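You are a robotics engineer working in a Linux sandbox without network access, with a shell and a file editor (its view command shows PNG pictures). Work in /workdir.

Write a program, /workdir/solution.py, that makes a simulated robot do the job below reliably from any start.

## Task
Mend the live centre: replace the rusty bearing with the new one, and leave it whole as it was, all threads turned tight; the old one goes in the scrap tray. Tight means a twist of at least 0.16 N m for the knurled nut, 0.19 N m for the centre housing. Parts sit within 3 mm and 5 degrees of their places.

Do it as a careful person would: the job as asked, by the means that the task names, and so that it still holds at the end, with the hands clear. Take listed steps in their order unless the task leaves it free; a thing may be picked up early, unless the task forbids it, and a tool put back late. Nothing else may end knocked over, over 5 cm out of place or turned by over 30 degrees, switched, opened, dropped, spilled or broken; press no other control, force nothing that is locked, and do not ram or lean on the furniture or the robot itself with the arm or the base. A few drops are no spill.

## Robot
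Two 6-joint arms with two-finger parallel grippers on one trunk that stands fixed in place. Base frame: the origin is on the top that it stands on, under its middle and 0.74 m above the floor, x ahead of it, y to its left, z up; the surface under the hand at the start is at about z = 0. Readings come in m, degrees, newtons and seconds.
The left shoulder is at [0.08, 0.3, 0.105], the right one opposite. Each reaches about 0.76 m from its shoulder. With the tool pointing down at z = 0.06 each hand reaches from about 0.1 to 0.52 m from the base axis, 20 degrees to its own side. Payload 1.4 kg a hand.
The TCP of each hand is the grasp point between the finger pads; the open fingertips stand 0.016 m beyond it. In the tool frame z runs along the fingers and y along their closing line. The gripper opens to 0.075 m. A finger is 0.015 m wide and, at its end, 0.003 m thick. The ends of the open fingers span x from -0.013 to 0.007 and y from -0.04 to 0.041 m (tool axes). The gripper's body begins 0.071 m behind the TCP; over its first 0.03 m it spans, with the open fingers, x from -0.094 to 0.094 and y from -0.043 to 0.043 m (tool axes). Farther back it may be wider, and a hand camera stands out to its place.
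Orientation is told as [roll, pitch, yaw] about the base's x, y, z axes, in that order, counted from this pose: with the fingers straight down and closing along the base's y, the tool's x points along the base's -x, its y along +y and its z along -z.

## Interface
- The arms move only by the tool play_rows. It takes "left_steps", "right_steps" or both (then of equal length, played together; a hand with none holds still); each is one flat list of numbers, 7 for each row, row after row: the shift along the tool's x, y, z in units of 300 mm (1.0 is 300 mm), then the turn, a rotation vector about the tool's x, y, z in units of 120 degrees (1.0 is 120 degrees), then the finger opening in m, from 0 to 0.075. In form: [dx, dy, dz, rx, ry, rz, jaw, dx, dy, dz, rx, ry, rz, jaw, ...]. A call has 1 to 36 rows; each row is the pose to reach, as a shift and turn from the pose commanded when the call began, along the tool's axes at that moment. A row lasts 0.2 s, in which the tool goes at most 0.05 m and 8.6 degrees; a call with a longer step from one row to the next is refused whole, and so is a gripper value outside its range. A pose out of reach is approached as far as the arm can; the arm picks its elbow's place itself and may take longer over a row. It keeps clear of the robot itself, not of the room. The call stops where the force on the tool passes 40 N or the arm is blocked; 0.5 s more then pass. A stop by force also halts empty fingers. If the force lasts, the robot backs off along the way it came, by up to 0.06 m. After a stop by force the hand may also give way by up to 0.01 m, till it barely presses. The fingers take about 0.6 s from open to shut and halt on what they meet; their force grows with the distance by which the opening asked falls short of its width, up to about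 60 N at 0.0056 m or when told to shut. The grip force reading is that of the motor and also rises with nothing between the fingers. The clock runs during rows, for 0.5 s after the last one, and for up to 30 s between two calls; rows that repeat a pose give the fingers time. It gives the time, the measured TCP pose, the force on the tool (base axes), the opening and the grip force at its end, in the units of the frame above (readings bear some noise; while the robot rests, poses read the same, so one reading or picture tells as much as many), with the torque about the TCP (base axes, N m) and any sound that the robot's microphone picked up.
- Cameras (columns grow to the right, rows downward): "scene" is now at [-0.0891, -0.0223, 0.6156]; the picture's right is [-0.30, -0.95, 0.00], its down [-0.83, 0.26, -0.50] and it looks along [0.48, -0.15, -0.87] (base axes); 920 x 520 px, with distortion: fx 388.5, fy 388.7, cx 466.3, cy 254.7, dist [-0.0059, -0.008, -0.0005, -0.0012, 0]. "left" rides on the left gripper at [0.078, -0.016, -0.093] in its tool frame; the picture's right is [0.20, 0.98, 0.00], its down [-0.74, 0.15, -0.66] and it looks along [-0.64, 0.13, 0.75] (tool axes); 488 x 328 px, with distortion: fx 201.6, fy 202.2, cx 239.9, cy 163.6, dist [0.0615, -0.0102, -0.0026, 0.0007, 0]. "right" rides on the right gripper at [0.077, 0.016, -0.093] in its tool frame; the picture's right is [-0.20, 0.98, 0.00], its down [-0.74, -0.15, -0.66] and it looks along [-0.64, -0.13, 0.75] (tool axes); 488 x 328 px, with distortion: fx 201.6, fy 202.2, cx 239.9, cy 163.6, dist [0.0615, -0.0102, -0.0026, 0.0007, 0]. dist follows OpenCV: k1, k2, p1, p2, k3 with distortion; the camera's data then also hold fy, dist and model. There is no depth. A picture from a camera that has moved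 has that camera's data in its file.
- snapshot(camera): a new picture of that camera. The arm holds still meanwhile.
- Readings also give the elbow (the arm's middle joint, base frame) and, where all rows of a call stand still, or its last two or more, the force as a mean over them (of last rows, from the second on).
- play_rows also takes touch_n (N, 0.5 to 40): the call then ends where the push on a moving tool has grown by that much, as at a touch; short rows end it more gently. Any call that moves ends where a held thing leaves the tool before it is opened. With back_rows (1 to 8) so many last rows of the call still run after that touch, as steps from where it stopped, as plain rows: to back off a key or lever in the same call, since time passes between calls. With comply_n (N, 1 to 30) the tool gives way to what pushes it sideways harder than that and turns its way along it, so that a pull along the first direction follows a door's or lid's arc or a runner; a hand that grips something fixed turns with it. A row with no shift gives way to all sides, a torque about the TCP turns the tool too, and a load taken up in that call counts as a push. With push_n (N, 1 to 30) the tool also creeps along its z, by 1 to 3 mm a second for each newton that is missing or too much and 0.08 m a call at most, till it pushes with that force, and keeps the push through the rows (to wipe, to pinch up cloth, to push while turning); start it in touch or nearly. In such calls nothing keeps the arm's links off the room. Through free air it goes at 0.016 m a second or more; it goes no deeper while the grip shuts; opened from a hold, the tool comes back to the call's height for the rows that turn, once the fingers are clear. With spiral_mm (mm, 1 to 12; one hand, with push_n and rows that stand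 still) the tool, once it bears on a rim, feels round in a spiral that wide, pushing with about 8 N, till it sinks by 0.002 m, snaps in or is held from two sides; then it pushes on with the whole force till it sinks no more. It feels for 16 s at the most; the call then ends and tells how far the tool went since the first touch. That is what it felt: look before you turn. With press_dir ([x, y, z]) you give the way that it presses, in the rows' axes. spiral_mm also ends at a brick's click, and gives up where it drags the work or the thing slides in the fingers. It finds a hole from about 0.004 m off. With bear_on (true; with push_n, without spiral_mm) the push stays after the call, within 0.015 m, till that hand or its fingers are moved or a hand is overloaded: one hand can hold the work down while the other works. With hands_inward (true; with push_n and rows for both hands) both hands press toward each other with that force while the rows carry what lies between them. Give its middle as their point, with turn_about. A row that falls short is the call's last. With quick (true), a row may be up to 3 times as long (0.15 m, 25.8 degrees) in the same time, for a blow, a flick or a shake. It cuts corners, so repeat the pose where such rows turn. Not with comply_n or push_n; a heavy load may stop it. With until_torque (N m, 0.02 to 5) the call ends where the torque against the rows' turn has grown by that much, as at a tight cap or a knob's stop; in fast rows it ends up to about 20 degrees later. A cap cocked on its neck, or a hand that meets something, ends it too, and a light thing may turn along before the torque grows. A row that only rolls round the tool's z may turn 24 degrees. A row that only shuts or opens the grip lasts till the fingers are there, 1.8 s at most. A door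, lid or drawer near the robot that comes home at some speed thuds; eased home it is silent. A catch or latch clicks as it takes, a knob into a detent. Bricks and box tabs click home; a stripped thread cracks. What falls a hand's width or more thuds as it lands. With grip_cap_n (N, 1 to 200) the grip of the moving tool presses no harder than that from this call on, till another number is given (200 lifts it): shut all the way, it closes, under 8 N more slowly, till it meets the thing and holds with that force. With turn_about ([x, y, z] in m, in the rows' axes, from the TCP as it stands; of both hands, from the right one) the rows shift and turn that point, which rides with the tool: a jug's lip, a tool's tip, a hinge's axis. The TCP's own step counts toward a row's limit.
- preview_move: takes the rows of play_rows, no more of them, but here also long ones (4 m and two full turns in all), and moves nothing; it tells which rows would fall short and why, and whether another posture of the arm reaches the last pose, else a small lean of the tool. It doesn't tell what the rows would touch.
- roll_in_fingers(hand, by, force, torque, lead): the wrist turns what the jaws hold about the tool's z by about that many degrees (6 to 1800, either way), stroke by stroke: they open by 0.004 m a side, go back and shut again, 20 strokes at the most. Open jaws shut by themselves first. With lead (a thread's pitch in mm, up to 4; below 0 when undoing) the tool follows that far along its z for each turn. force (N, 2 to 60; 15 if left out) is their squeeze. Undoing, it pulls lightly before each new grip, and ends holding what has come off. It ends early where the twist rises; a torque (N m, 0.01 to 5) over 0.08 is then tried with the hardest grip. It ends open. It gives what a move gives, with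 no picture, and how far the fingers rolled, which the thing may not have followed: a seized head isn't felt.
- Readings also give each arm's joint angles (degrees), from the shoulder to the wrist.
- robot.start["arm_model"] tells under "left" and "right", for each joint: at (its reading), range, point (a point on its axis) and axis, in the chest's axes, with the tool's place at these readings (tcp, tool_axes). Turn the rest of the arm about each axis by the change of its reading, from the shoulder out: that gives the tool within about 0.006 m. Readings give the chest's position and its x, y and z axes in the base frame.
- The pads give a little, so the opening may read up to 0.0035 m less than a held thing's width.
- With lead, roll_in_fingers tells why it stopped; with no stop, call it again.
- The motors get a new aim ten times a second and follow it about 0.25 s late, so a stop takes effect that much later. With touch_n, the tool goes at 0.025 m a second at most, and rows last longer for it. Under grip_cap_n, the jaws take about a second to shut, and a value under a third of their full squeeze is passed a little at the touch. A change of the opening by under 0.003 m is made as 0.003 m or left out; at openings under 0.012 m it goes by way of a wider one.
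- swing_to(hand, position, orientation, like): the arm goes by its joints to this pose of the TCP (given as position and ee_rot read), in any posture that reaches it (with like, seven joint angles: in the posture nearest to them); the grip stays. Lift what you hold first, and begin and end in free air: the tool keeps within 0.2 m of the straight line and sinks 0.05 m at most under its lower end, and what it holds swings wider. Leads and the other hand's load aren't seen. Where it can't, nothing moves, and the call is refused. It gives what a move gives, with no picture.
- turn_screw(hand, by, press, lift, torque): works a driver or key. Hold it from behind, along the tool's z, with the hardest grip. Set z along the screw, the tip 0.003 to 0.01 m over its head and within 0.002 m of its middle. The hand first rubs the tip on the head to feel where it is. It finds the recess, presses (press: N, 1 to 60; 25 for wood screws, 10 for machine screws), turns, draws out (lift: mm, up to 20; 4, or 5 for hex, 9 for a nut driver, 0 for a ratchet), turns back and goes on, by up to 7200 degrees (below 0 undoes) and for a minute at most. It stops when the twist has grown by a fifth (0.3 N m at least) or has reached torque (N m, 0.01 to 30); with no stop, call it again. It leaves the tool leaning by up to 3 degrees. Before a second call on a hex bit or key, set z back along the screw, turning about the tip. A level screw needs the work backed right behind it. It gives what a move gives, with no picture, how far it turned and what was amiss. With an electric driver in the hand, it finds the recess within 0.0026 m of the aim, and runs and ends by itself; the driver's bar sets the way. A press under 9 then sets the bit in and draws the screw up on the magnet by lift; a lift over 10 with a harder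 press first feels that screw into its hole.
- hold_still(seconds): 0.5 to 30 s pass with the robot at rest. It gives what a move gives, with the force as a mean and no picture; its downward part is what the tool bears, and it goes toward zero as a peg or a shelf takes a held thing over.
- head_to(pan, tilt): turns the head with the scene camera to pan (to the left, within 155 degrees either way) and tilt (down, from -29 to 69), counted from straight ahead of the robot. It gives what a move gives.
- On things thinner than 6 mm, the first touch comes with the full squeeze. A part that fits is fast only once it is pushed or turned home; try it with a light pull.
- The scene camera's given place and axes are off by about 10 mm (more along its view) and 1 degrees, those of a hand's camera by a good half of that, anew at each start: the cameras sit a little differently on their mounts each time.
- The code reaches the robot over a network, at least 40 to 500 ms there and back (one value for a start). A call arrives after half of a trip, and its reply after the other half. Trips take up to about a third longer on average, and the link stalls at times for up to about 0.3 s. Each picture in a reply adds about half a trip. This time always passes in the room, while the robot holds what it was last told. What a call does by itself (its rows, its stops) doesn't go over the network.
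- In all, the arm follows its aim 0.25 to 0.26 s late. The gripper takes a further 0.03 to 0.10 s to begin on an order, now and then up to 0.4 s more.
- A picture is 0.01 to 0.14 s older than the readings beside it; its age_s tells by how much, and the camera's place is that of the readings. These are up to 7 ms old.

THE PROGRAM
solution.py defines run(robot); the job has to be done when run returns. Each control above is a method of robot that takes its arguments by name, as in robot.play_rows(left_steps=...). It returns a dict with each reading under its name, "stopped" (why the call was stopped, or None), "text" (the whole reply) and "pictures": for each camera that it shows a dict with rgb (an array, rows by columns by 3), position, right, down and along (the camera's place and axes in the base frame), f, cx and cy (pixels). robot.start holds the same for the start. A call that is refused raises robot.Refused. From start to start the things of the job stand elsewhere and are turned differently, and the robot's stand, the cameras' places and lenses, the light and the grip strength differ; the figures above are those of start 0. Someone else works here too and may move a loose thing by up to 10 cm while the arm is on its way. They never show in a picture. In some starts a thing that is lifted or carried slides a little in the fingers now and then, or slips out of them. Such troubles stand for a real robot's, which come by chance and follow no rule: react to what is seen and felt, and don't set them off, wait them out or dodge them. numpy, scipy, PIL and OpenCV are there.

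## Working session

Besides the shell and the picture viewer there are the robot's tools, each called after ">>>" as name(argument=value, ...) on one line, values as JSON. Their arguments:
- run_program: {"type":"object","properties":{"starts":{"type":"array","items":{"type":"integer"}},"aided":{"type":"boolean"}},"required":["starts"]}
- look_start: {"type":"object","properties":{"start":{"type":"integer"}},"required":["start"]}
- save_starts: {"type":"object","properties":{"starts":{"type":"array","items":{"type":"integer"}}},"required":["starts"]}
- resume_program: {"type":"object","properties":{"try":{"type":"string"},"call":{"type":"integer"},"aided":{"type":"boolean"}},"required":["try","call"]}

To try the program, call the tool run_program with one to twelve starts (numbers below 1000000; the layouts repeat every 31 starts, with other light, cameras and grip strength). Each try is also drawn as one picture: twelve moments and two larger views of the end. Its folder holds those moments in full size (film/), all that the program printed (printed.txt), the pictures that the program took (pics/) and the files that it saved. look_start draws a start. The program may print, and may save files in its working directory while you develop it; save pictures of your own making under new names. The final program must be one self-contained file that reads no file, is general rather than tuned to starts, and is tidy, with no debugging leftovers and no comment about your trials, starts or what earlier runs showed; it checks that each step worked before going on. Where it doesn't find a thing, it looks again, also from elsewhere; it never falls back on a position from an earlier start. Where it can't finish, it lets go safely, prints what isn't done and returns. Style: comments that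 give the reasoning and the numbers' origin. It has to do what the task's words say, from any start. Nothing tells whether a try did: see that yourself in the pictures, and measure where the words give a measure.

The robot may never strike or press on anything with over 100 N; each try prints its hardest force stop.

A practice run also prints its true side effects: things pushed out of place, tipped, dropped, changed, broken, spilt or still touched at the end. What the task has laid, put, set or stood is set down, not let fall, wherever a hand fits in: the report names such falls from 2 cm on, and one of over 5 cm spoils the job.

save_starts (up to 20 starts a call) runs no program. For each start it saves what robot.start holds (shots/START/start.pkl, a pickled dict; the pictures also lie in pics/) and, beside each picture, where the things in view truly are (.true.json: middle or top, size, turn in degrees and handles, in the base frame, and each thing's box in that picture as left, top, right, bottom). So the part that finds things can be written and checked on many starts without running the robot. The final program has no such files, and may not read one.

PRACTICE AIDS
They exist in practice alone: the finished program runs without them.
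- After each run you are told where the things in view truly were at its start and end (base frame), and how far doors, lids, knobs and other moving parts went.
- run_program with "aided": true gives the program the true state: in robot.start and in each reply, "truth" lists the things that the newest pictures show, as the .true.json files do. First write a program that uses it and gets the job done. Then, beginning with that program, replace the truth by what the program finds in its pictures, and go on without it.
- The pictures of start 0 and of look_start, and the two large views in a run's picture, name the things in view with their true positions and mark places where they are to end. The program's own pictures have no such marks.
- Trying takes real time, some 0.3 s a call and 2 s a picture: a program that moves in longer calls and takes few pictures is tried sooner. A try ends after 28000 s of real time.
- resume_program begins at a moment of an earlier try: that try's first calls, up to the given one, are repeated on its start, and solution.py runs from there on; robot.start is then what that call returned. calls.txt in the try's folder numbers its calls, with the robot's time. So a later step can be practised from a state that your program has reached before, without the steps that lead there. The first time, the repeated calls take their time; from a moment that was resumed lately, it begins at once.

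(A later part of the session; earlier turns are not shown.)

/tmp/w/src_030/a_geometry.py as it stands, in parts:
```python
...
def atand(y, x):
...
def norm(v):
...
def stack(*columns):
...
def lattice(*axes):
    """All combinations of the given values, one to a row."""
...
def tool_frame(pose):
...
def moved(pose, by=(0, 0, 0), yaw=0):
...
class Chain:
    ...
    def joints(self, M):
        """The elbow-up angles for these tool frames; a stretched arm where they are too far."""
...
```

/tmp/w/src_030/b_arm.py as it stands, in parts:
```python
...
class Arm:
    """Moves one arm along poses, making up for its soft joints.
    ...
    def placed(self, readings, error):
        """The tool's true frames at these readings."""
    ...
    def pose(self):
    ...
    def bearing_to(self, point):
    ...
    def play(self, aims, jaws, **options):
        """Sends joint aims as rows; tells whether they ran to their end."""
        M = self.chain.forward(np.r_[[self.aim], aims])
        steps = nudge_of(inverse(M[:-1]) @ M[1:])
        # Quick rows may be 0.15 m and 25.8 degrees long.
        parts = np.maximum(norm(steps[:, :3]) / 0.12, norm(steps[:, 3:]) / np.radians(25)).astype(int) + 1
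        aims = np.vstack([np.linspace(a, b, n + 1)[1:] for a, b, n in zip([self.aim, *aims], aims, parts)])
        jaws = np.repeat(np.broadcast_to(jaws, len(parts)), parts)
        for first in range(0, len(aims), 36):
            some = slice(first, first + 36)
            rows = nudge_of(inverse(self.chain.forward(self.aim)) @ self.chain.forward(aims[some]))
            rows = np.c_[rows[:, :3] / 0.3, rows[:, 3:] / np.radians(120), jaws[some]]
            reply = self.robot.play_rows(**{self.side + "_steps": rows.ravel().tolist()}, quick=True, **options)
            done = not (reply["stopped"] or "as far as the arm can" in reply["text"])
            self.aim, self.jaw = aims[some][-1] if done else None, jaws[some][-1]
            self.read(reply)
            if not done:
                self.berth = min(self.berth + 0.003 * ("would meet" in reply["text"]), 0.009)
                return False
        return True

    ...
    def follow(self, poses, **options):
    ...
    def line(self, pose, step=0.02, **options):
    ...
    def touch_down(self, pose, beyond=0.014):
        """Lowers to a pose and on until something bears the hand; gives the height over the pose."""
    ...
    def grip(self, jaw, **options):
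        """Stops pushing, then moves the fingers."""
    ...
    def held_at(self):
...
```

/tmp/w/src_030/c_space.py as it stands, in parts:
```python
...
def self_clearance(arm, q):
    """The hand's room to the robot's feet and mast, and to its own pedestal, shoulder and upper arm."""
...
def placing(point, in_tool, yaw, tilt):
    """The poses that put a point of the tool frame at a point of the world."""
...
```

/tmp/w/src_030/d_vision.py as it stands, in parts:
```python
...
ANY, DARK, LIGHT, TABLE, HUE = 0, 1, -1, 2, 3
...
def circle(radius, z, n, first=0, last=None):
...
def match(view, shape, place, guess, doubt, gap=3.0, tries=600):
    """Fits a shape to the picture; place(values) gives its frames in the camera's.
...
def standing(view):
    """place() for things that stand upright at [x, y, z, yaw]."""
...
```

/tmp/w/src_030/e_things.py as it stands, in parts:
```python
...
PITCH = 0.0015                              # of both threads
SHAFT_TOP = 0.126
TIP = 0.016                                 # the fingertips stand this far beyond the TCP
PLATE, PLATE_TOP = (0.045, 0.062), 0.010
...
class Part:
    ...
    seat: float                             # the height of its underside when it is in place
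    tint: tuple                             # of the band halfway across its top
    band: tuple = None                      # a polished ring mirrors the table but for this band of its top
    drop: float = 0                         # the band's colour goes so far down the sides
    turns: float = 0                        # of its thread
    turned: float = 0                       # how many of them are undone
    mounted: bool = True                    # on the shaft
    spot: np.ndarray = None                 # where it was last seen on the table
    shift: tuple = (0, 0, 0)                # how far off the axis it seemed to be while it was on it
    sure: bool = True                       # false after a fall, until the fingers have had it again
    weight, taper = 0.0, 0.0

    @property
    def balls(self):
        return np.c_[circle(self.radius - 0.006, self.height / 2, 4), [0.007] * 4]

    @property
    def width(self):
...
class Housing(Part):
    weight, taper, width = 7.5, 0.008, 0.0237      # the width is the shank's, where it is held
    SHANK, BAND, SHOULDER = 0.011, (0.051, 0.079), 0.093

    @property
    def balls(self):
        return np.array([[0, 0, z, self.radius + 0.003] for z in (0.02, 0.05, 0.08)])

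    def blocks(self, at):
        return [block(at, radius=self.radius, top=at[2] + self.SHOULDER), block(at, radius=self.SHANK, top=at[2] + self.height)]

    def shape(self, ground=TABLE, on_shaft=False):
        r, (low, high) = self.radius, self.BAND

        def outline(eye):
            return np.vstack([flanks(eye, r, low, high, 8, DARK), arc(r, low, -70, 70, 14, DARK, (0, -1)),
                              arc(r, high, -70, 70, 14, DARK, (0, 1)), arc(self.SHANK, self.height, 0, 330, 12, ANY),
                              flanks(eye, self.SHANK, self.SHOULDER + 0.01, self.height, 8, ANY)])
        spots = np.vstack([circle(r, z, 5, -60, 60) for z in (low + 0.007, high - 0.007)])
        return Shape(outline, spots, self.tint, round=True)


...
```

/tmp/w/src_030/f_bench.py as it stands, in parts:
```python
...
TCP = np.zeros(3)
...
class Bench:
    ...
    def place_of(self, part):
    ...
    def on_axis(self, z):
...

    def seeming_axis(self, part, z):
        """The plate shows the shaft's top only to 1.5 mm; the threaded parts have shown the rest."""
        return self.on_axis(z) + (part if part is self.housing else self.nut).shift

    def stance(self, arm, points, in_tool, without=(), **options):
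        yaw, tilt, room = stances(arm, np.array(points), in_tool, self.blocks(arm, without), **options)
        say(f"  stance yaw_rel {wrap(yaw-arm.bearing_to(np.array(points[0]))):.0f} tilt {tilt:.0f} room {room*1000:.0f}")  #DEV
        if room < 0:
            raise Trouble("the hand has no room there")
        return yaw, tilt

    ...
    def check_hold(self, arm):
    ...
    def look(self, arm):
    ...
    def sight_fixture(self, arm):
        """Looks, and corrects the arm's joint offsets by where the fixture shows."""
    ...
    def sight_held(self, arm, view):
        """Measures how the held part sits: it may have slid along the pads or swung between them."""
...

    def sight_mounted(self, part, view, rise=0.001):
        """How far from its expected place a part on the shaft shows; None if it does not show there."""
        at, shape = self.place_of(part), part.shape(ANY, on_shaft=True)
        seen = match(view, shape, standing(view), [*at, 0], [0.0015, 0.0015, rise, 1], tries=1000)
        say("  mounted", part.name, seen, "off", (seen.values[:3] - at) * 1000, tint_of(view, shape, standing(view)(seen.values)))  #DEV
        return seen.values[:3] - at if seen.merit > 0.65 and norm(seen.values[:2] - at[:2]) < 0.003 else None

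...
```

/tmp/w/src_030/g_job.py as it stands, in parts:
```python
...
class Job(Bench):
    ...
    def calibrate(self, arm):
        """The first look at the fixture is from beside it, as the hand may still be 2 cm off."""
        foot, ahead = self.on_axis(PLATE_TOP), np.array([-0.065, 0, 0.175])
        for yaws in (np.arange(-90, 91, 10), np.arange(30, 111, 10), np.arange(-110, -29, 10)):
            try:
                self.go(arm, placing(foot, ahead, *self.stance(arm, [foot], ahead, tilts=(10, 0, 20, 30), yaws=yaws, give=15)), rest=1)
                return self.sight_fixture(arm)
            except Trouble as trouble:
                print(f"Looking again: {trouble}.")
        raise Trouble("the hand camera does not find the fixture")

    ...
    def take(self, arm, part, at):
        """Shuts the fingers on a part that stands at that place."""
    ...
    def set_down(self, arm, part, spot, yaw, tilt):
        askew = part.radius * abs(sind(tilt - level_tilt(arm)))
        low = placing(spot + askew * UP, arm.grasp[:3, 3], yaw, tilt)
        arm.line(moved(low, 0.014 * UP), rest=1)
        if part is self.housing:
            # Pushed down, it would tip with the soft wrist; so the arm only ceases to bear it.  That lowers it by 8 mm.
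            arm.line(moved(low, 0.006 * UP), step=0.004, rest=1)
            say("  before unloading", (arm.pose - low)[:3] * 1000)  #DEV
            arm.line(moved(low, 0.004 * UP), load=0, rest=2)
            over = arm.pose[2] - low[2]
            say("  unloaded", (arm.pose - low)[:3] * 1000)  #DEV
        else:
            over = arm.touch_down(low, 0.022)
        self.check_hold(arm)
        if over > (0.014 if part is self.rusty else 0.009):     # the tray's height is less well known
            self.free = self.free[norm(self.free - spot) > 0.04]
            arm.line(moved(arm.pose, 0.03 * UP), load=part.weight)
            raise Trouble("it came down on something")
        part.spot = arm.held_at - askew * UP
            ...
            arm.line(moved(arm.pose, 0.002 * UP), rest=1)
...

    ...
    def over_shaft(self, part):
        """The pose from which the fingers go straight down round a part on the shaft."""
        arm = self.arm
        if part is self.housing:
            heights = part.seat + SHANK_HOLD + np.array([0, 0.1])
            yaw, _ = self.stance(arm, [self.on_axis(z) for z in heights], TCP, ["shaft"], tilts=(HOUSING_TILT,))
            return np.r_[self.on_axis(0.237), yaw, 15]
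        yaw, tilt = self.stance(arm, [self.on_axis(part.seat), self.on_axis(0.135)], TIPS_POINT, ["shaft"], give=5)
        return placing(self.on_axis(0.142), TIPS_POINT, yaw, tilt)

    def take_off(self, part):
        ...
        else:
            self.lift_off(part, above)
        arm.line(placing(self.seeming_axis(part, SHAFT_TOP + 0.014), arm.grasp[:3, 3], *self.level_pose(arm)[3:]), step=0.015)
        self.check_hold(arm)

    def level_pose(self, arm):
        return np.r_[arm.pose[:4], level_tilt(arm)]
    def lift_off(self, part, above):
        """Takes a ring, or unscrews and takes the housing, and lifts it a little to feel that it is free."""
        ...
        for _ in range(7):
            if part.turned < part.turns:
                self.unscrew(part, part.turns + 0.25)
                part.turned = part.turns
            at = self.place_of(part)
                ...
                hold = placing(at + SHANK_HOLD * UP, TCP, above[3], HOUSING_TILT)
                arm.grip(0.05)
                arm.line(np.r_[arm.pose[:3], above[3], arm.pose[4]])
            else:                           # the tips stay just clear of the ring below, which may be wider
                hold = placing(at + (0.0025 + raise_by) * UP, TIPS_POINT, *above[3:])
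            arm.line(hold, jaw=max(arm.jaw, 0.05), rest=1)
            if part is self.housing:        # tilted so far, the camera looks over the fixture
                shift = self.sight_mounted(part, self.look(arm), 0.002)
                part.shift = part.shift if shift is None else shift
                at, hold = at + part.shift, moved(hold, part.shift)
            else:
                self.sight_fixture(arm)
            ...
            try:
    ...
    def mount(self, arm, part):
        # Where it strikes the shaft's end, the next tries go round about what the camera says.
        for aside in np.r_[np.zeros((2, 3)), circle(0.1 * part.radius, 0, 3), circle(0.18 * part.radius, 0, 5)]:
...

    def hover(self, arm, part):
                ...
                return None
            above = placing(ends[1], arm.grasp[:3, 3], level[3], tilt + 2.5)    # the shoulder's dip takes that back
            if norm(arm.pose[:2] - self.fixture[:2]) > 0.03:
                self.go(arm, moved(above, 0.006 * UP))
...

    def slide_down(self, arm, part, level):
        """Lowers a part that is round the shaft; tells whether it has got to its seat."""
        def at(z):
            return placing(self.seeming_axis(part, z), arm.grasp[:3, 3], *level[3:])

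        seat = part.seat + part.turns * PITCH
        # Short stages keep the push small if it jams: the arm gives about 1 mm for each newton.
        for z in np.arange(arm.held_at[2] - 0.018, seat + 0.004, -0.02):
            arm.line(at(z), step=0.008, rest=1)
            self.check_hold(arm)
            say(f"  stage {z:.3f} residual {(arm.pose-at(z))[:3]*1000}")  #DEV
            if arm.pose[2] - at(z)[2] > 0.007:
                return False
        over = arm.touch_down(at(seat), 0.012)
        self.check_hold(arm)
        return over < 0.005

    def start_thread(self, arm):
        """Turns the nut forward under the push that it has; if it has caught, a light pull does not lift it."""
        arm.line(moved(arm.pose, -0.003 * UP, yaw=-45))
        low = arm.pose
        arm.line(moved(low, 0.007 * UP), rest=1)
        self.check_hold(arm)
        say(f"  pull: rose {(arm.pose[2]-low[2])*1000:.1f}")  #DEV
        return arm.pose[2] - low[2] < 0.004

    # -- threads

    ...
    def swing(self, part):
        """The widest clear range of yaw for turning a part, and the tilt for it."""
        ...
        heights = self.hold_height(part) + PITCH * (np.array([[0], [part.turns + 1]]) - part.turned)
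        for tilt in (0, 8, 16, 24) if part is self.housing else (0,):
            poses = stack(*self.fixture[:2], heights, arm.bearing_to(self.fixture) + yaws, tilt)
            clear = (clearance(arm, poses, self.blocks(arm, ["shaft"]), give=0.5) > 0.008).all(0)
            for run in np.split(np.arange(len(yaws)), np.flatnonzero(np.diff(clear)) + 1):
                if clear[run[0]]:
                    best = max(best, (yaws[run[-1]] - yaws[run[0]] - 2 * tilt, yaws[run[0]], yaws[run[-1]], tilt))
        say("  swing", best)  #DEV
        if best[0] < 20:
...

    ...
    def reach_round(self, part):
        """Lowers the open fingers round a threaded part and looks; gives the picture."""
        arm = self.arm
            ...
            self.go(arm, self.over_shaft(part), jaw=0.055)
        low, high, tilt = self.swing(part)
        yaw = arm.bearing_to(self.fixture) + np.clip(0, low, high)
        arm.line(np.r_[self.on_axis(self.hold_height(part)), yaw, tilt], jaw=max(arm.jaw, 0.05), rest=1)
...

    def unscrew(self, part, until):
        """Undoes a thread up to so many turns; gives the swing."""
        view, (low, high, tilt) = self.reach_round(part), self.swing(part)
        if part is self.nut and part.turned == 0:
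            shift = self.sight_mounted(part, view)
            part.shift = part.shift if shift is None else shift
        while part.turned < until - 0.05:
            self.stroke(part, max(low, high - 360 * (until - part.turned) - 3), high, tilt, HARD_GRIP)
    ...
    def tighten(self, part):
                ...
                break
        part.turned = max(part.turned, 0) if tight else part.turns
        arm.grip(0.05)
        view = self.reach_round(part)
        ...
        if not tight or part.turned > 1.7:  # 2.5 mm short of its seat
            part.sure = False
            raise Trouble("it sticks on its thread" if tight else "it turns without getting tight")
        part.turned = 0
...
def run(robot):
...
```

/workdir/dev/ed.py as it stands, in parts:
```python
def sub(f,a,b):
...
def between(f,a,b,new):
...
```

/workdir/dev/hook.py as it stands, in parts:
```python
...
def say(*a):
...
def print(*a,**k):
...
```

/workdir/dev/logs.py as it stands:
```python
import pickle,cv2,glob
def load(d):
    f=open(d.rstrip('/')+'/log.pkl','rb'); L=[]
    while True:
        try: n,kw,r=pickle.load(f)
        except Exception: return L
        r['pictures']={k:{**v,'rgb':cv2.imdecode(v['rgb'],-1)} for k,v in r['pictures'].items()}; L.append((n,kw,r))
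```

```bash
cd /workdir; cat dev/ed.py; cat dev/build.py; cat dev/dry.py; grep -h -B3 "is tight" runs/030_*/out.txt | grep -c .; for d in runs/030_*; do grep -B14 "is tight" $d/out.txt | grep "stroke turned" | cut -c1-40 | tr '\n' ';'; echo; done
```

```text
def sub(f,a,b):
    p='/workdir/dev/src/'+f; s=open(p).read(); assert s.count(a)==1,(f,a,s.count(a)); open(p,'w').write(s.replace(a,b))
def between(f,a,b,new):
    p='/workdir/dev/src/'+f; s=open(p).read(); assert s.count(a)==1,(f,a,s.count(a)); i=s.index(a); j=s.index(b,i) if b else len(s); open(p,'w').write(s[:i]+new+s[j:])
"""build.py final | dev [extra.py]: joins dev/src/*.py into solution.py"""
import sys,glob,re
mode=sys.argv[1]; out=''
for f in sorted(glob.glob('/workdir/dev/src/[a-z]_*.py')):
    s=open(f).read(); s=re.sub(r'^from [a-z]_\w+ import \*\n','',s,flags=re.M)
    if mode=='final': s=re.sub(r'^.*#DEV\n','',s,flags=re.M)
    out+=s
if mode!='final':
    for f in sys.argv[2:]: out+='\n\n'+open(f).read()
    out+='\n\n'+open('/workdir/dev/hook.py').read()
open('/workdir/solution.py','w').write(out); compile(out,'solution.py','exec'); print(len(out.splitlines()),'lines')
"""Kinematic dry run of the whole job: python3 dev/dry.py [-v] starts..."""
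import sys,glob,pickle,json,time,builtins,traceback; sys.path[:0]=['/workdir/dev','/workdir/dev/src']
from logs import load
V='-v' in sys.argv; 
builtins.say=(lambda *a:print(*a)) if V else (lambda *a:None); builtins.keep_view=lambda *a:None; builtins.tint_of=lambda *a:''; builtins.check_held=lambda a:None
import g_job,b_arm
from g_job import *
np.set_printoptions(precision=3,suppress=True,linewidth=200)
class Robot:
    class Refused(Exception): pass
    def __init__(s,k):
        d=sorted(glob.glob(f'/workdir/runs/017_start{k}')+glob.glob(f'/workdir/runs/019_start{k}')+glob.glob(f'/workdir/runs/020_start{k}')+glob.glob(f'/workdir/runs/02[3-9]_start{k}'))
        for x in d[::-1]:
            L=load(x); P=[l[2] for l in L if l[0]=='snapshot' and 'scene' in l[2]['pictures']]
            if P: break
        s.start=L[0][2]; s.pic=P[0]; s.k=k
    def head_to(s,**k): pass
    def snapshot(s,**k): return s.pic
class FV:
    layers=np.ones((2,2,4))
    def project(s,p): return p
    def sample(s,im,p): return np.ones(len(p))
J=[None]; S={}
def follow(arm,q,jaw=None,rest=0,load=None,**o):
    job=J[0]; poses=arm.placed(q,arm.error)[:,:3,3]; n=len(q)
    arm.stopped=''
    if 'until_torque' in o and J[0].now.turned<0: arm.stopped='torque'; return False
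    dense=np.vstack([np.linspace(a,b,5)[1:] for a,b in zip([arm.q,*q],q)])
    near=[p for p in job.parts if p.spot is not None and norm(poses[:,:2]-p.spot[:2]).min()<0.01]
    w=near+(['shaft'] if norm(poses[:,:2]-job.fixture[:2]).max()<0.04 else [])+(['tray'] if job.tray is not None and norm(poses[:,:2]-job.tray[:2]).max()<0.03 else [])
    bl=job.blocks(arm,w); c,r=body(arm,dense); D=distances(c,bl)-r[:,None]; k=np.unravel_index(D.argmin(),D.shape)
    sc=self_clearance(arm,dense).min(); lim=np.minimum(dense-arm.chain.limits[0],arm.chain.limits[1]-dense).min(0)
    who=[f.name for f in traceback.extract_stack() if f.filename.endswith(('g_job.py','f_bench.py'))][2:] or ['stow']
    S['rows']+=n+rest+4; S['calls']+=1
    if D.min()<0.006 or sc<0.001 or lim.min()<1.5: S['warn'].append(f"{S['step']} {'/'.join(who)} room {D.min()*1000:.0f} (start {D[0].min()*1000:.0f}) ball {k[1]} block {k[2]} self {sc*1000:.0f} lim j{lim.argmin()+1} {lim.min():.1f}")
    if job.housing.spot is not None and job.housing not in w: S['hous']=min(S['hous'],(distances(c,job.housing.blocks(job.housing.spot))-r[:,None]).min())
    arm.q=q[-1]; arm.aim=arm.q; arm.way=np.zeros(6); arm.miss=np.zeros(6)
    if jaw is not None: arm.jaw=float(np.ravel(jaw)[-1])
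    if load is not None: arm.load=load
    return True
Arm.steer=follow; Arm.has=lambda s,p,slid=0:s.jaw==0
def touch(s,pose,beyond=0): s.line(pose,step=0.008,rest=1); return 0.0
Arm.touch_down=touch
class Dry(Job):
    def look(s,arm): S['looks']+=1; return FV()
    def sight_fixture(s,arm): arm.calibrated=True; return s.look(arm)
    def sight_held(s,*a): return True
    def sight_mounted(s,part,view,*a): return np.zeros(3)
    def watch(s): pass
    def is_bare(s,*a): return True
    def sight_loose(s,arm,part): s.look(arm); return True
    def spy_tray(s,view): return True if isinstance(view,FV) else Job.spy_tray(s,view)
    def map_table(s):
        Job.map_table(s)
        if s.robot.k==0: s.tray=np.array([0.15,-0.49,0,92])
    def start_thread(s,*a): return True
    def stroke(s,part,first,last,*a,**k):
        s.now=part; t=part.turned; r=Job.stroke(s,part,first,last,*a,**k)
        if r: part.turned=0
        return r
    def swing(s,part):
        r=Job.swing(s,part); S['swing'][part.name[:3]]=tuple(map(int,r)); return r
    def carry(s,part,put):
        S['step']=f'{part.name}:{put.__name__}'; return Job.carry(s,part,put)
    def recover(s): raise RuntimeError('recover')
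    def set_down(s,arm,part,spot,*a):
        S['spots'].append((part.name[:3],arm.side[0],*(spot[:2]*1000).round().astype(int).tolist())); Job.set_down(s,arm,part,spot,*a)
if __name__=='__main__':
  for k in [int(a) for a in sys.argv[1:] if a!='-v'] or range(31):
    S.update(rows=0,calls=0,looks=0,warn=[],step='',swing={},hous=9,spots=[]); t=time.time()
    job=J[0]=Dry(Robot(k)); g_job.print=(lambda *a: print('   ',*a) if 'is tight' not in a[0] else None)
    try: job.mend(); res='ok'
    except Exception as e: res=f"FAIL {S['step']} {e} "+' '.join(f'{f.name}:{f.lineno}' for f in traceback.extract_tb((e.__context__ or e).__traceback__))
    print(k,job.arm and job.arm.side,res,f"t~{S['rows']*0.2:.0f} calls {S['calls']} looks {S['looks']} cpu {time.time()-t:.0f} swing {S['swing']} hous {S['hous']*1000:.0f} {[x for x in S['spots'] if x[0] in('cen','new','rus')]}")
    if V: print(S['spots'])
    for w in S['warn'][:(99 if V else 4)]: print('      ',w)
89
  stroke turned 0.23 by -5 stopped in ro;  stroke turned 0.36 by -74 stopped in r;  stroke turned 0.36 by -5 stopped in ro;
  stroke turned 0.26 by -16 stopped in r;  stroke turned 0.37 by -42 stopped in r;  stroke turned 0.37 by -6 stopped in ro;
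  stroke turned 0.28 by -9 stopped in ro;  stroke turned 0.34 by -141 stopped in ;  stroke turned 0.34 by -2 stopped in ro;

  stroke turned 0.22 by -21 stopped in r;  stroke turned 0.42 by -129 stopped in ;  stroke turned 0.42 by -3 stopped in ro;


  stroke turned 0.23 by -6 stopped in ro;  stroke turned 0.35 by -107 stopped in ;  stroke turned 0.35 by -2 stopped in ro;
  stroke turned 1.21 by -10 stopped in r;  stroke turned 0.41 by -85 stopped in r;  stroke turned 0.37 by -18 stopped in r;
  stroke turned 0.29 by -9 stopped in ro;  stroke turned 0.40 by -50 stopped in r;  stroke turned 0.40 by -3 stopped in ro;
  stroke turned 0.27 by -3 stopped in ro;  stroke turned 0.34 by -21 stopped in r;  stroke turned 0.33 by -5 stopped in ro;
  stroke turned 0.23 by -17 stopped in r;  stroke turned 0.35 by -131 stopped in ;  stroke turned 0.34 by -7 stopped in ro;
```

```bash
cd /workdir; n=$(grep -n "knurled nut is tight" runs/030_start72/out.txt | head -1 | cut -d: -f1); sed -n "$((n-85)),$((n))p" runs/030_start72/out.txt | grep -v "#\|wound" | cut -c1-190
```

```text
  stroke turned 1.80 by -19 
  stroke turned 1.75 by -20 
  stroke turned 1.71 by -20 
  stroke turned 1.66 by -19 
  stroke turned 1.62 by -19 
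  stroke turned 1.57 by -20 
  stroke turned 1.52 by -20 
  stroke turned 1.48 by -19 
  stroke turned 1.43 by -20 
  stroke turned 1.38 by -20 
  stroke turned 1.34 by -19 
  stroke turned 1.30 by -18 
  stroke turned 1.26 by -17 
  stroke turned 1.23 by -13 stopped in row 2 (right hand): the torque grew by the amount asked; the commanded pose is now the measured one
  stroke turned 1.21 by -10 stopped in row 5 (right hand): the torque grew by the amount asked; the commanded pose is now the measured one
  swing (np.int64(20), np.int64(-15), np.int64(5), 0)
  fixture [1.00: o1.00 c0.99 t0.87]  [ -0.13  -0.08   0.3   -5.63  -2.03  -2.93 -20.41  -1.04   2.15   0.37  -0.66] shift [-1.32  0.54  0.02  0.   -0.04]
  mounted knurled nut [0.85: o0.85 c0.97 t0.95] [0.1403, -0.1611, 0.115, -0.0] off [ 0.09 -1.04 -1.8 ] tint [-1.08 -0.35 -0.08]
PRINT The knurled nut is tight.
```

```bash
cd /workdir; grep -n "swing (" runs/030_start72/out.txt | cut -c1-100;  grep -c "stroke turned" runs/030_*/out.txt; tail -1 runs/030_*/out.txt | grep END; n=$(grep -n "=== knurled nut: mount" runs/030_start72/out.txt | tail -1 | cut -d: -f1); sed -n "$((n-12)),$((n+16))p" runs/030_start72/out.txt | cut -c1-190
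```

```text
28:  swing (np.int64(68), np.int64(-55), np.int64(45), 16)
32:  swing (np.int64(73), np.int64(-60), np.int64(45), 16)
148:  swing (np.int64(110), np.int64(-60), np.int64(50), 0)
152:  swing (np.int64(75), np.int64(-45), np.int64(30), 0)
906:  swing (np.int64(50), np.int64(-30), np.int64(20), 0)
910:  swing (np.int64(20), np.int64(-15), np.int64(5), 0)
1480:  swing (np.int64(20), np.int64(-15), np.int64(5), 0)
2066:  swing (np.int64(63), np.int64(-55), np.int64(40), 16)
2070:  swing (np.int64(68), np.int64(-55), np.int64(45), 16)
2136:  swing (np.int64(68), np.int64(-55), np.int64(45), 16)
runs/030_start62/out.txt:54
runs/030_start63/out.txt:38
runs/030_start64/out.txt:34
runs/030_start65/out.txt:16
runs/030_start67/out.txt:40
runs/030_start68/out.txt:6
runs/030_start69/out.txt:16
runs/030_start70/out.txt:32
runs/030_start72/out.txt:165
runs/030_start73/out.txt:46
runs/030_start75/out.txt:35
runs/030_start77/out.txt:36
    #413 t=630.1 play_ r n=5 p=[150.3, -179.5, 151.4] e=[-1.6, 3.6, 56.7] F=[-0.7, -0.2, -0.1] Tz=-0.02 o=0.0283 g=32.1 
  plumb miss [ 0.04 -0.64] over 6.0
    #414 t=631.6 play_ r n=5 p=[150.5, -180.0, 151.3] e=[-1.8, 3.6, 56.7] F=[-0.2, -0.1, 0.7] Tz=0.03 o=0.0283 g=32.2 
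  plumb miss [-0.31 -0.19] over 5.9
  held est-true mm [ 1.67 -1.9  -0.15] tilt est 2.8 true 3
    #415 t=633.2 play_ r n=5 p=[153.0, -178.9, 144.5] e=[-2.5, 7.8, 56.6] F=[-1.3, 0.4, 8.9] Tz=-0.01 o=0.0283 g=31.9 
        T knurled nut [0.14, -0.16, 0.13] tilt 0 z [0.124, 0.136]
  dipped to [ 1.11 -1.3  -2.56]
    #416 t=634.8 play_ r n=5 p=[151.1, -176.0, 141.7] e=[-3.6, 5.2, 12.5] F=[2.8, -0.7, 3.4] Tz=0.05 o=0.0283 g=30.8 
    #417 t=635.8 play_ r n=2 p=[150.0, -176.1, 141.9] e=[-4.1, 3.8, 13.1] F=[-0.1, -0.7, -12.5] Tz=0.05 o=0.0283 g=30.9 
  pull: rose 0.4
    #418 t=637.0 play_ r n=3 p=[150.7, -175.7, 143.0] e=[-4.9, 3.9, 13.2] F=[-0.8, -1.7, -1.8] Tz=0.01 o=0.0433 g=0.0 
=== knurled nut: mount
  swing (np.int64(50), np.int64(-30), np.int64(20), 0)
    #419 t=639.2 play_ r n=7 p=[151.2, -175.7, 142.3] e=[-1.1, 6.3, 57.6] F=[-0.8, -2.3, -0.4] Tz=-0.05 o=0.0503 g=0.0 
    #420 snapshot right
  fixture [1.00: o1.00 c1.00 t0.84]  [ -0.19  -0.09   0.31  -5.7   -1.67  -2.98 -20.3   -1.07   2.17   0.37  -0.66] shift [ 0.62  0.46 -0.19  0.04  0.14]
  swing (np.int64(20), np.int64(-15), np.int64(5), 0)
    #421 t=640.7 play_ r n=4 p=[149.1, -178.2, 144.6] e=[-0.4, 6.3, 62.9] F=[2.2, 1.9, 1.0] Tz=-0.01 o=0.0473 g=0.0 
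  wound off [-1.06  0.06  0.69]
    #422 t=642.5 play_ r n=3 p=[151.9, -180.1, 144.8] e=[-1.8, 6.3, 62.6] F=[2.5, 0.3, 0.9] Tz=0.03 o=0.029 g=37.5 
    #423 t=643.6 play_ r n=3 p=[151.4, -177.4, 143.5] e=[-2.1, 5.5, 43.1] F=[4.1, 1.3, 2.1] Tz=0.08 o=0.0288 g=36.8 
  stroke turned 6.06 by -19 
    #424 t=645.2 play_ r n=4 p=[149.4, -176.5, 140.9] e=[-0.3, 7.0, 62.6] F=[0.7, -0.5, 0.5] Tz=-0.03 o=0.0479 g=0.1 
  wound off [-1.46  0.7  -2.57]
    #425 t=646.9 play_ r n=3 p=[151.9, -177.6, 140.8] e=[-1.8, 7.0, 62.5] F=[1.8, -1.8, 3.1] Tz=0.0 o=0.029 g=35.6 
    #426 t=648.1 play_ r n=3 p=[151.6, -177.2, 140.4] e=[-2.5, 5.9, 43.0] F=[2.2, 1.4, -2.3] Tz=0.08 o=0.029 g=35.6 
  stroke turned 6.01 by -19 
    #427 t=649.7 play_ r n=4 p=[149.4, -177.3, 144.7] e=[-0.6, 5.5, 62.5] F=[0.0, -1.3, -0.6] Tz=0.0 o=0.0479 g=0.1 tail: option used in invalid context -- 1
```

```bash
cd /workdir; grep -n "would meet\|REFUSED" runs/030_*/out.txt | cut -c1-40,150-330 | head -20; cat > /tmp/w/sw.py <<'E'
import sys,builtins; sys.path[:0]=['/workdir/dev','/workdir/dev/src']
builtins.say=lambda *a:None
from logs import load
from g_job import *
np.set_printoptions(precision=1,suppress=True,linewidth=220)
class R: pass
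r=R(); r.start=load('/workdir/runs/030_start72')[0][2]
arm=Arm(r,'right')
for err in ([-0.19,-0.09,0.31,-5.7,-1.67,-2.98,-20.3,-1.07,2.17,0.37,-0.66],):
  arm.error=np.array(err)*([1]*6+[1e-3]*3+[1,1])
  fx=np.array([0.1402,-0.16,0]); yaws=np.arange(-120,121,15)
  print('yaw   ',yaws*1.)
  for z in (0.132,0.143):
    poses=stack(*fx[:2],z,arm.bearing_to(fx)+yaws,0)
    rd=arm.joints(poses); tool=arm.placed(rd,arm.error); q=arm.chain.joints(tool)
    print('self rd',self_clearance(arm,rd)*1000); print('self q ',self_clearance(arm,q)*1000)
    print('j4',rd[:,3]); print('j3',rd[:,2]); print('j2',rd[:,1]); print('lean',np.degrees(np.arccos((tool*tool_frame(poses))[...,:3,2].sum(-1).clip(-1,1))))
print(arm.chain.limits)
E
python3 /tmp/w/sw.py
```

```text
runs/030_start69/out.txt:392:    #188 t=ght hand out of reach, approached as far as the arm can: row 2 (row 2: the arm would meet the robot's body; short by 0.005 m and 1.0 degrees)"]
yaw    [-120. -105.  -90.  -75.  -60.  -45.  -30.  -15.    0.   15.   30.   45.   60.   75.   90.  105.  120.]
self rd [40.7 47.7 50.8 54.  57.6 62.7 64.8 45.2 33.7 34.6 47.5 58.2 53.9 51.  47.6 42.2 34.1]
self q  [42.8 50.4 55.8 59.5 64.8 69.8 70.8 50.8 37.8 35.9 45.9 64.4 64.8 59.5 55.5 49.1 40.7]
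j4 [85.6 85.6 85.5 84.8 84.2 83.8 83.5 83.4 83.4 83.5 83.7 84.1 84.6 85.4 85.5 85.6 85.7]
j3 [124.2 121.6 119.2 117.7 116.3 115.1 114.3 113.8 113.8 114.1 114.9 116.  117.4 118.9 121.1 123.6 126.1]
j2 [-26.7 -22.4 -18.5 -16.2 -14.2 -12.7 -11.6 -11.  -11.  -11.5 -12.5 -14.  -15.9 -18.2 -21.8 -26.  -30.3]
lean [3.1 1.5 0.  0.  0.  0.  0.  0.  0.  0.  0.  0.  0.  0.  1.2 2.8 4.6]
self rd [43.2 50.  53.1 56.2 59.9 65.  66.4 46.9 35.5 36.4 49.3 60.5 56.1 53.3 49.8 44.7 36.6]
self q  [46.  53.6 58.5 62.5 67.1 71.9 72.9 53.  40.1 38.2 48.  66.2 67.1 62.2 58.2 52.  43.6]
j4 [85.7 85.7 85.6 85.6 85.6 85.5 85.5 85.5 85.5 85.5 85.5 85.6 85.6 85.6 85.7 85.7 85.8]
j3 [123.5 121.  118.6 116.5 114.6 113.1 112.1 111.5 111.5 111.9 112.9 114.3 116.1 118.2 120.5 123.  125.5]
j2 [-29.8 -25.6 -21.8 -18.4 -15.7 -13.6 -12.2 -11.5 -11.4 -12.  -13.3 -15.3 -18.  -21.2 -25.  -29.1 -33.3]
lean [6.7 5.1 3.7 2.6 1.7 1.1 0.8 0.6 0.6 0.7 1.1 1.6 2.4 3.5 4.8 6.4 8.1]
[[-148.  -88.    2.  -88.    2. -118.]
 [ 173.  118.  175.   88.  178.  118.]]
```

```bash
cd /workdir; cat > /tmp/w/e1.py <<'E'
import sys; sys.path.insert(0,'/workdir/dev')
from ed import *
sub('e_things.py','''    shift: tuple = (0, 0, 0)                # how far off the axis it seemed to be while it was on it
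''','''    shift: np.ndarray = None                # how far off the axis it seemed to be while it was on it
''')
between('f_bench.py','    def seeming_axis(self, part, z):','    def stance(','''    def seeming_axis(self, part, z):
        """Where a held part seems to be when it is on the axis; the usual shift serves if it has none."""
        shifts = [ring.shift for ring in (*self.rings, self.rusty) if ring.shift is not None]
        return self.on_axis(z) + (np.median(shifts or [TCP], 0) if part.shift is None else part.shift)

''')
sub('f_bench.py','''    def sight_mounted(self, part, view, rise=0.001):
        """How far from its expected place a part on the shaft shows; None if it does not show there."""
        at, shape = self.place_of(part), part.shape(ANY, on_shaft=True)
        seen = match(view, shape, standing(view), [*at, 0], [0.0015, 0.0015, rise, 1], tries=1000)
''','''    def gauge(self, arm):
        """Half a pixel at the plate is millimetres at the shaft's top.  A held part that is still round
        the shaft is known to be on its axis, so it shows how far the camera is out up there."""
        self.check_hold(arm)
        if self.sight_held(arm, self.sight_fixture(arm)):
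            arm.held.shift = arm.held_at - self.on_axis((arm.tool @ arm.taken)[2, 3])
            say("  gauged", arm.held.name, arm.held.shift * 1000)  #DEV

    def sight_mounted(self, part, view):
        """How far from its expected place a part on the shaft shows; None if it does not show there."""
        at, shape = self.place_of(part), part.shape(ANY, on_shaft=True)
        seen = match(view, shape, standing(view), [*at, 0], [0.0015, 0.0015, 0.002, 1], tries=1000)
''')
sub('f_bench.py','seen.merit > 0.65 and norm(seen.values[:2] - at[:2]) < 0.003','seen.merit > 0.6 and norm(seen.values[:2] - at[:2]) < 0.004')
sub('g_job.py','''            self.lift_off(part, above)
''','''            self.lift_off(part, above)
        if not part.turns and arm.held_at[2] < SHOULDER - 0.005:
            arm.line(placing(self.on_axis(SHOULDER - 0.009), arm.grasp[:3, 3], *above[3:]), step=0.015, rest=1)
            self.gauge(arm)
''')
sub('e_things.py','SHAFT_TOP = 0.126\n','SHOULDER, SHAFT_TOP = 0.114, 0.126          # between these heights the shaft is the nut\'s thinner thread\n')
sub('e_things.py','SHANK, BAND, SHOULDER = 0.011, (0.051, 0.079), 0.093','SHANK, BAND, BODY = 0.011, (0.051, 0.079), 0.093')
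sub('e_things.py','top=at[2] + self.SHOULDER)','top=at[2] + self.BODY)')
sub('e_things.py','self.SHOULDER + 0.01','self.BODY + 0.01')
sub('g_job.py','''                shift = self.sight_mounted(part, self.look(arm), 0.002)
                part.shift = part.shift if shift is None else shift
                at, hold = at + part.shift, moved(hold, part.shift)
''','''                shift = self.sight_mounted(part, self.look(arm))
                part.shift = np.zeros(3) if shift is None else shift
                at, hold = at + part.shift, moved(hold, part.shift)
''')
sub('g_job.py','''            if part.turned < part.turns:
                self.unscrew(''','''            if part.turned < part.turns:
                self.reach_round(part)
                self.unscrew(''')
sub('g_job.py','''        arm = self.arm
        low, high, tilt = self.unscrew(part, part.turns - 0.45)
''','''        arm = self.arm
        self.reach_round(part)
        self.take(arm, part, self.place_of(part))
        self.gauge(arm)
        arm.held, part.mounted = None, True
        low, high, tilt = self.unscrew(part, part.turns - 0.45)
''')
between('g_job.py','''        view, (low, high, tilt) = self.reach_round(part), self.swing(part)
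''','''        while part.turned < until - 0.05:''','''        low, high, tilt = self.swing(part)
''')
between('g_job.py','''        part.turned = max(part.turned, 0) if tight else part.turns
''','''            part.sure = False
''','''        arm.grip(0.05)
        self.reach_round(part)
        if not tight or part.turned > 1.7:  # 2.5 mm short of its seat
            part.turned = part.turned if tight else part.turns
''')
sub('g_job.py','''        """Lowers the open fingers round a threaded part and looks; gives the picture."""''','''        """Lowers the open fingers round a threaded part, and looks at the fixture."""''')
sub('g_job.py','''        return self.sight_fixture(arm)

    def unscrew''','''        self.sight_fixture(arm)

    def unscrew''')
sub('g_job.py','return arm.pose[2] - low[2] < 0.004','return arm.pose[2] - low[2] < 0.002')
sub('g_job.py','''        for tilt in (0, 8, 16, 24) if part is self.housing else (0,):
''','''        # Close to its base the arm cannot hold the hand quite upright; a lean costs less than short strokes.
        for tilt, lean in lattice((0, 8, 16, 24) if part is self.housing else [0], (0.5, 2, 3.5)):
''')
sub('g_job.py','["shaft"]), give=0.5)','["shaft"]), lean)')
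sub('g_job.py','''                    best = max(best, (yaws[run[-1]] - yaws[run[0]] - 2 * tilt, yaws[run[0]], yaws[run[-1]], tilt))
''','''                    low, high = yaws[run[[0, -1]]]
                    best = max(best, (min(high - low, 150) - 2 * tilt - 30 * (lean - 0.5), low, high, tilt))
''')
sub('g_job.py','say("  swing", best)','say("  swing", np.array(best))')
sub('g_job.py','''            above = placing(ends[1], arm.grasp[:3, 3], level[3], tilt + 2.5)    # the shoulder's dip takes that back
''','''            dip = atand(0.01, norm(self.fixture[:2] - arm.base))    # the shoulder tips it so far on the way down
            above = placing(ends[1], arm.grasp[:3, 3], level[3], tilt + dip)
''')
between('g_job.py','''        def at(z):
''','''    def start_thread(''','''        def at(z):
            return placing(self.seeming_axis(part, z), arm.grasp[:3, 3], *level[3:])

        def gets_to(z, within):
            """It may catch on an edge, and is then wriggled round."""
            for wriggle in (0.002, 0.0035, 0):
                self.check_hold(arm)
                say(f"  stage {z:.3f} residual {(arm.pose-at(z))[:3]*1000}")  #DEV
                if arm.pose[2] - at(z)[2] < within:
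                    return True
                if wriggle:
                    pushing = at(max(arm.held_at[2] - 0.008, z - 0.004))
                    arm.follow([moved(pushing, by) for by in circle(wriggle, 0, 11, 0, 450)] + [pushing, at(z - 0.002)], rest=1)
            return False

        seat = part.seat + part.turns * PITCH
        # Short stages keep the push small if it jams: the arm gives about 1 mm for each newton.
        for z in np.arange(arm.held_at[2] - 0.018, seat + 0.004, -0.02):
            arm.line(at(z), step=0.008, rest=1)
            if not gets_to(z, 0.007):
                return False
        arm.touch_down(at(seat), 0.012)
        return gets_to(seat, 0.005)

''')
sub('g_job.py','''        if over > (0.014 if part is self.rusty else 0.009):     # the tray's height is less well known
''','''        if over > (0.014 if part in (self.rusty, self.housing) else 0.009):     # their heights are less well known
''')
sub('g_job.py','''        arm = self.arm
        if part is self.housing:
            heights =''','''        arm = self.arm
        arm.whim = 0                        # the camera is gauged for one view of the shaft
        if part is self.housing:
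            heights =''')
sub('g_job.py','''        # Where it strikes the shaft's end,''','''        arm.whim = 0
        # Where it strikes the shaft's end,''')
sub('b_arm.py','''                self.berth = min(''','''                self.load *= "left the tool" not in self.stopped
                self.berth = min(''')
E
python3 /tmp/w/e1.py; sed -i 's/    def watch(s): pass/    def watch(s): pass\n    def gauge(s,arm): pass/' dev/dry.py; python3 dev/dry.py 10 4 9; python3 dev/build.py dev
```

```text
10 right ok t~640 calls 331 looks 39 cpu 14 swing {'cen': (-65, 60, 8), 'knu': (-115, 115, 0)} hous 28 [('cen', 'r', 300, -630), ('rus', 'r', 148, -489)]
4 right ok t~594 calls 310 looks 39 cpu 12 swing {'cen': (-90, 90, 0), 'knu': (-125, 125, 0)} hous 20 [('cen', 'r', 240, -480), ('rus', 'r', 451, -381)]
       new bearing:mount take_up room 3 (start 6) ball 3 block 3 self 3 lim j3 29.1
       new bearing:mount take_up/take room 3 (start 3) ball 3 block 3 self 3 lim j3 29.1
       new bearing:mount take_up room 5 (start 5) ball 3 block 3 self 4 lim j4 26.4
       new bearing:mount mount/hover/go/travel room 2 (start 7) ball 0 block 12 self 12 lim j4 7.1
9 right ok t~603 calls 304 looks 39 cpu 12 swing {'cen': (-120, 120, 0), 'knu': (-120, 120, 0)} hous 22 [('cen', 'r', 165, -540), ('rus', 'r', 208, -390)]
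1821 lines
```

```bash
cd /workdir; cat > /tmp/w/e2.py <<'E'
import sys; sys.path.insert(0,'/workdir/dev')
from ed import *
sub('g_job.py','''        self.take(arm, part, self.place_of(part))
        self.gauge(arm)
        arm.held, part.mounted = None, True
''','''        if not part.turned:
            self.take(arm, part, self.place_of(part))
            self.gauge(arm)
            arm.held, part.mounted = None, True
''')
E
python3 /tmp/w/e2.py; python3 dev/build.py dev; cp -r dev/src /tmp/w/src_031
```

```text
1822 lines
```

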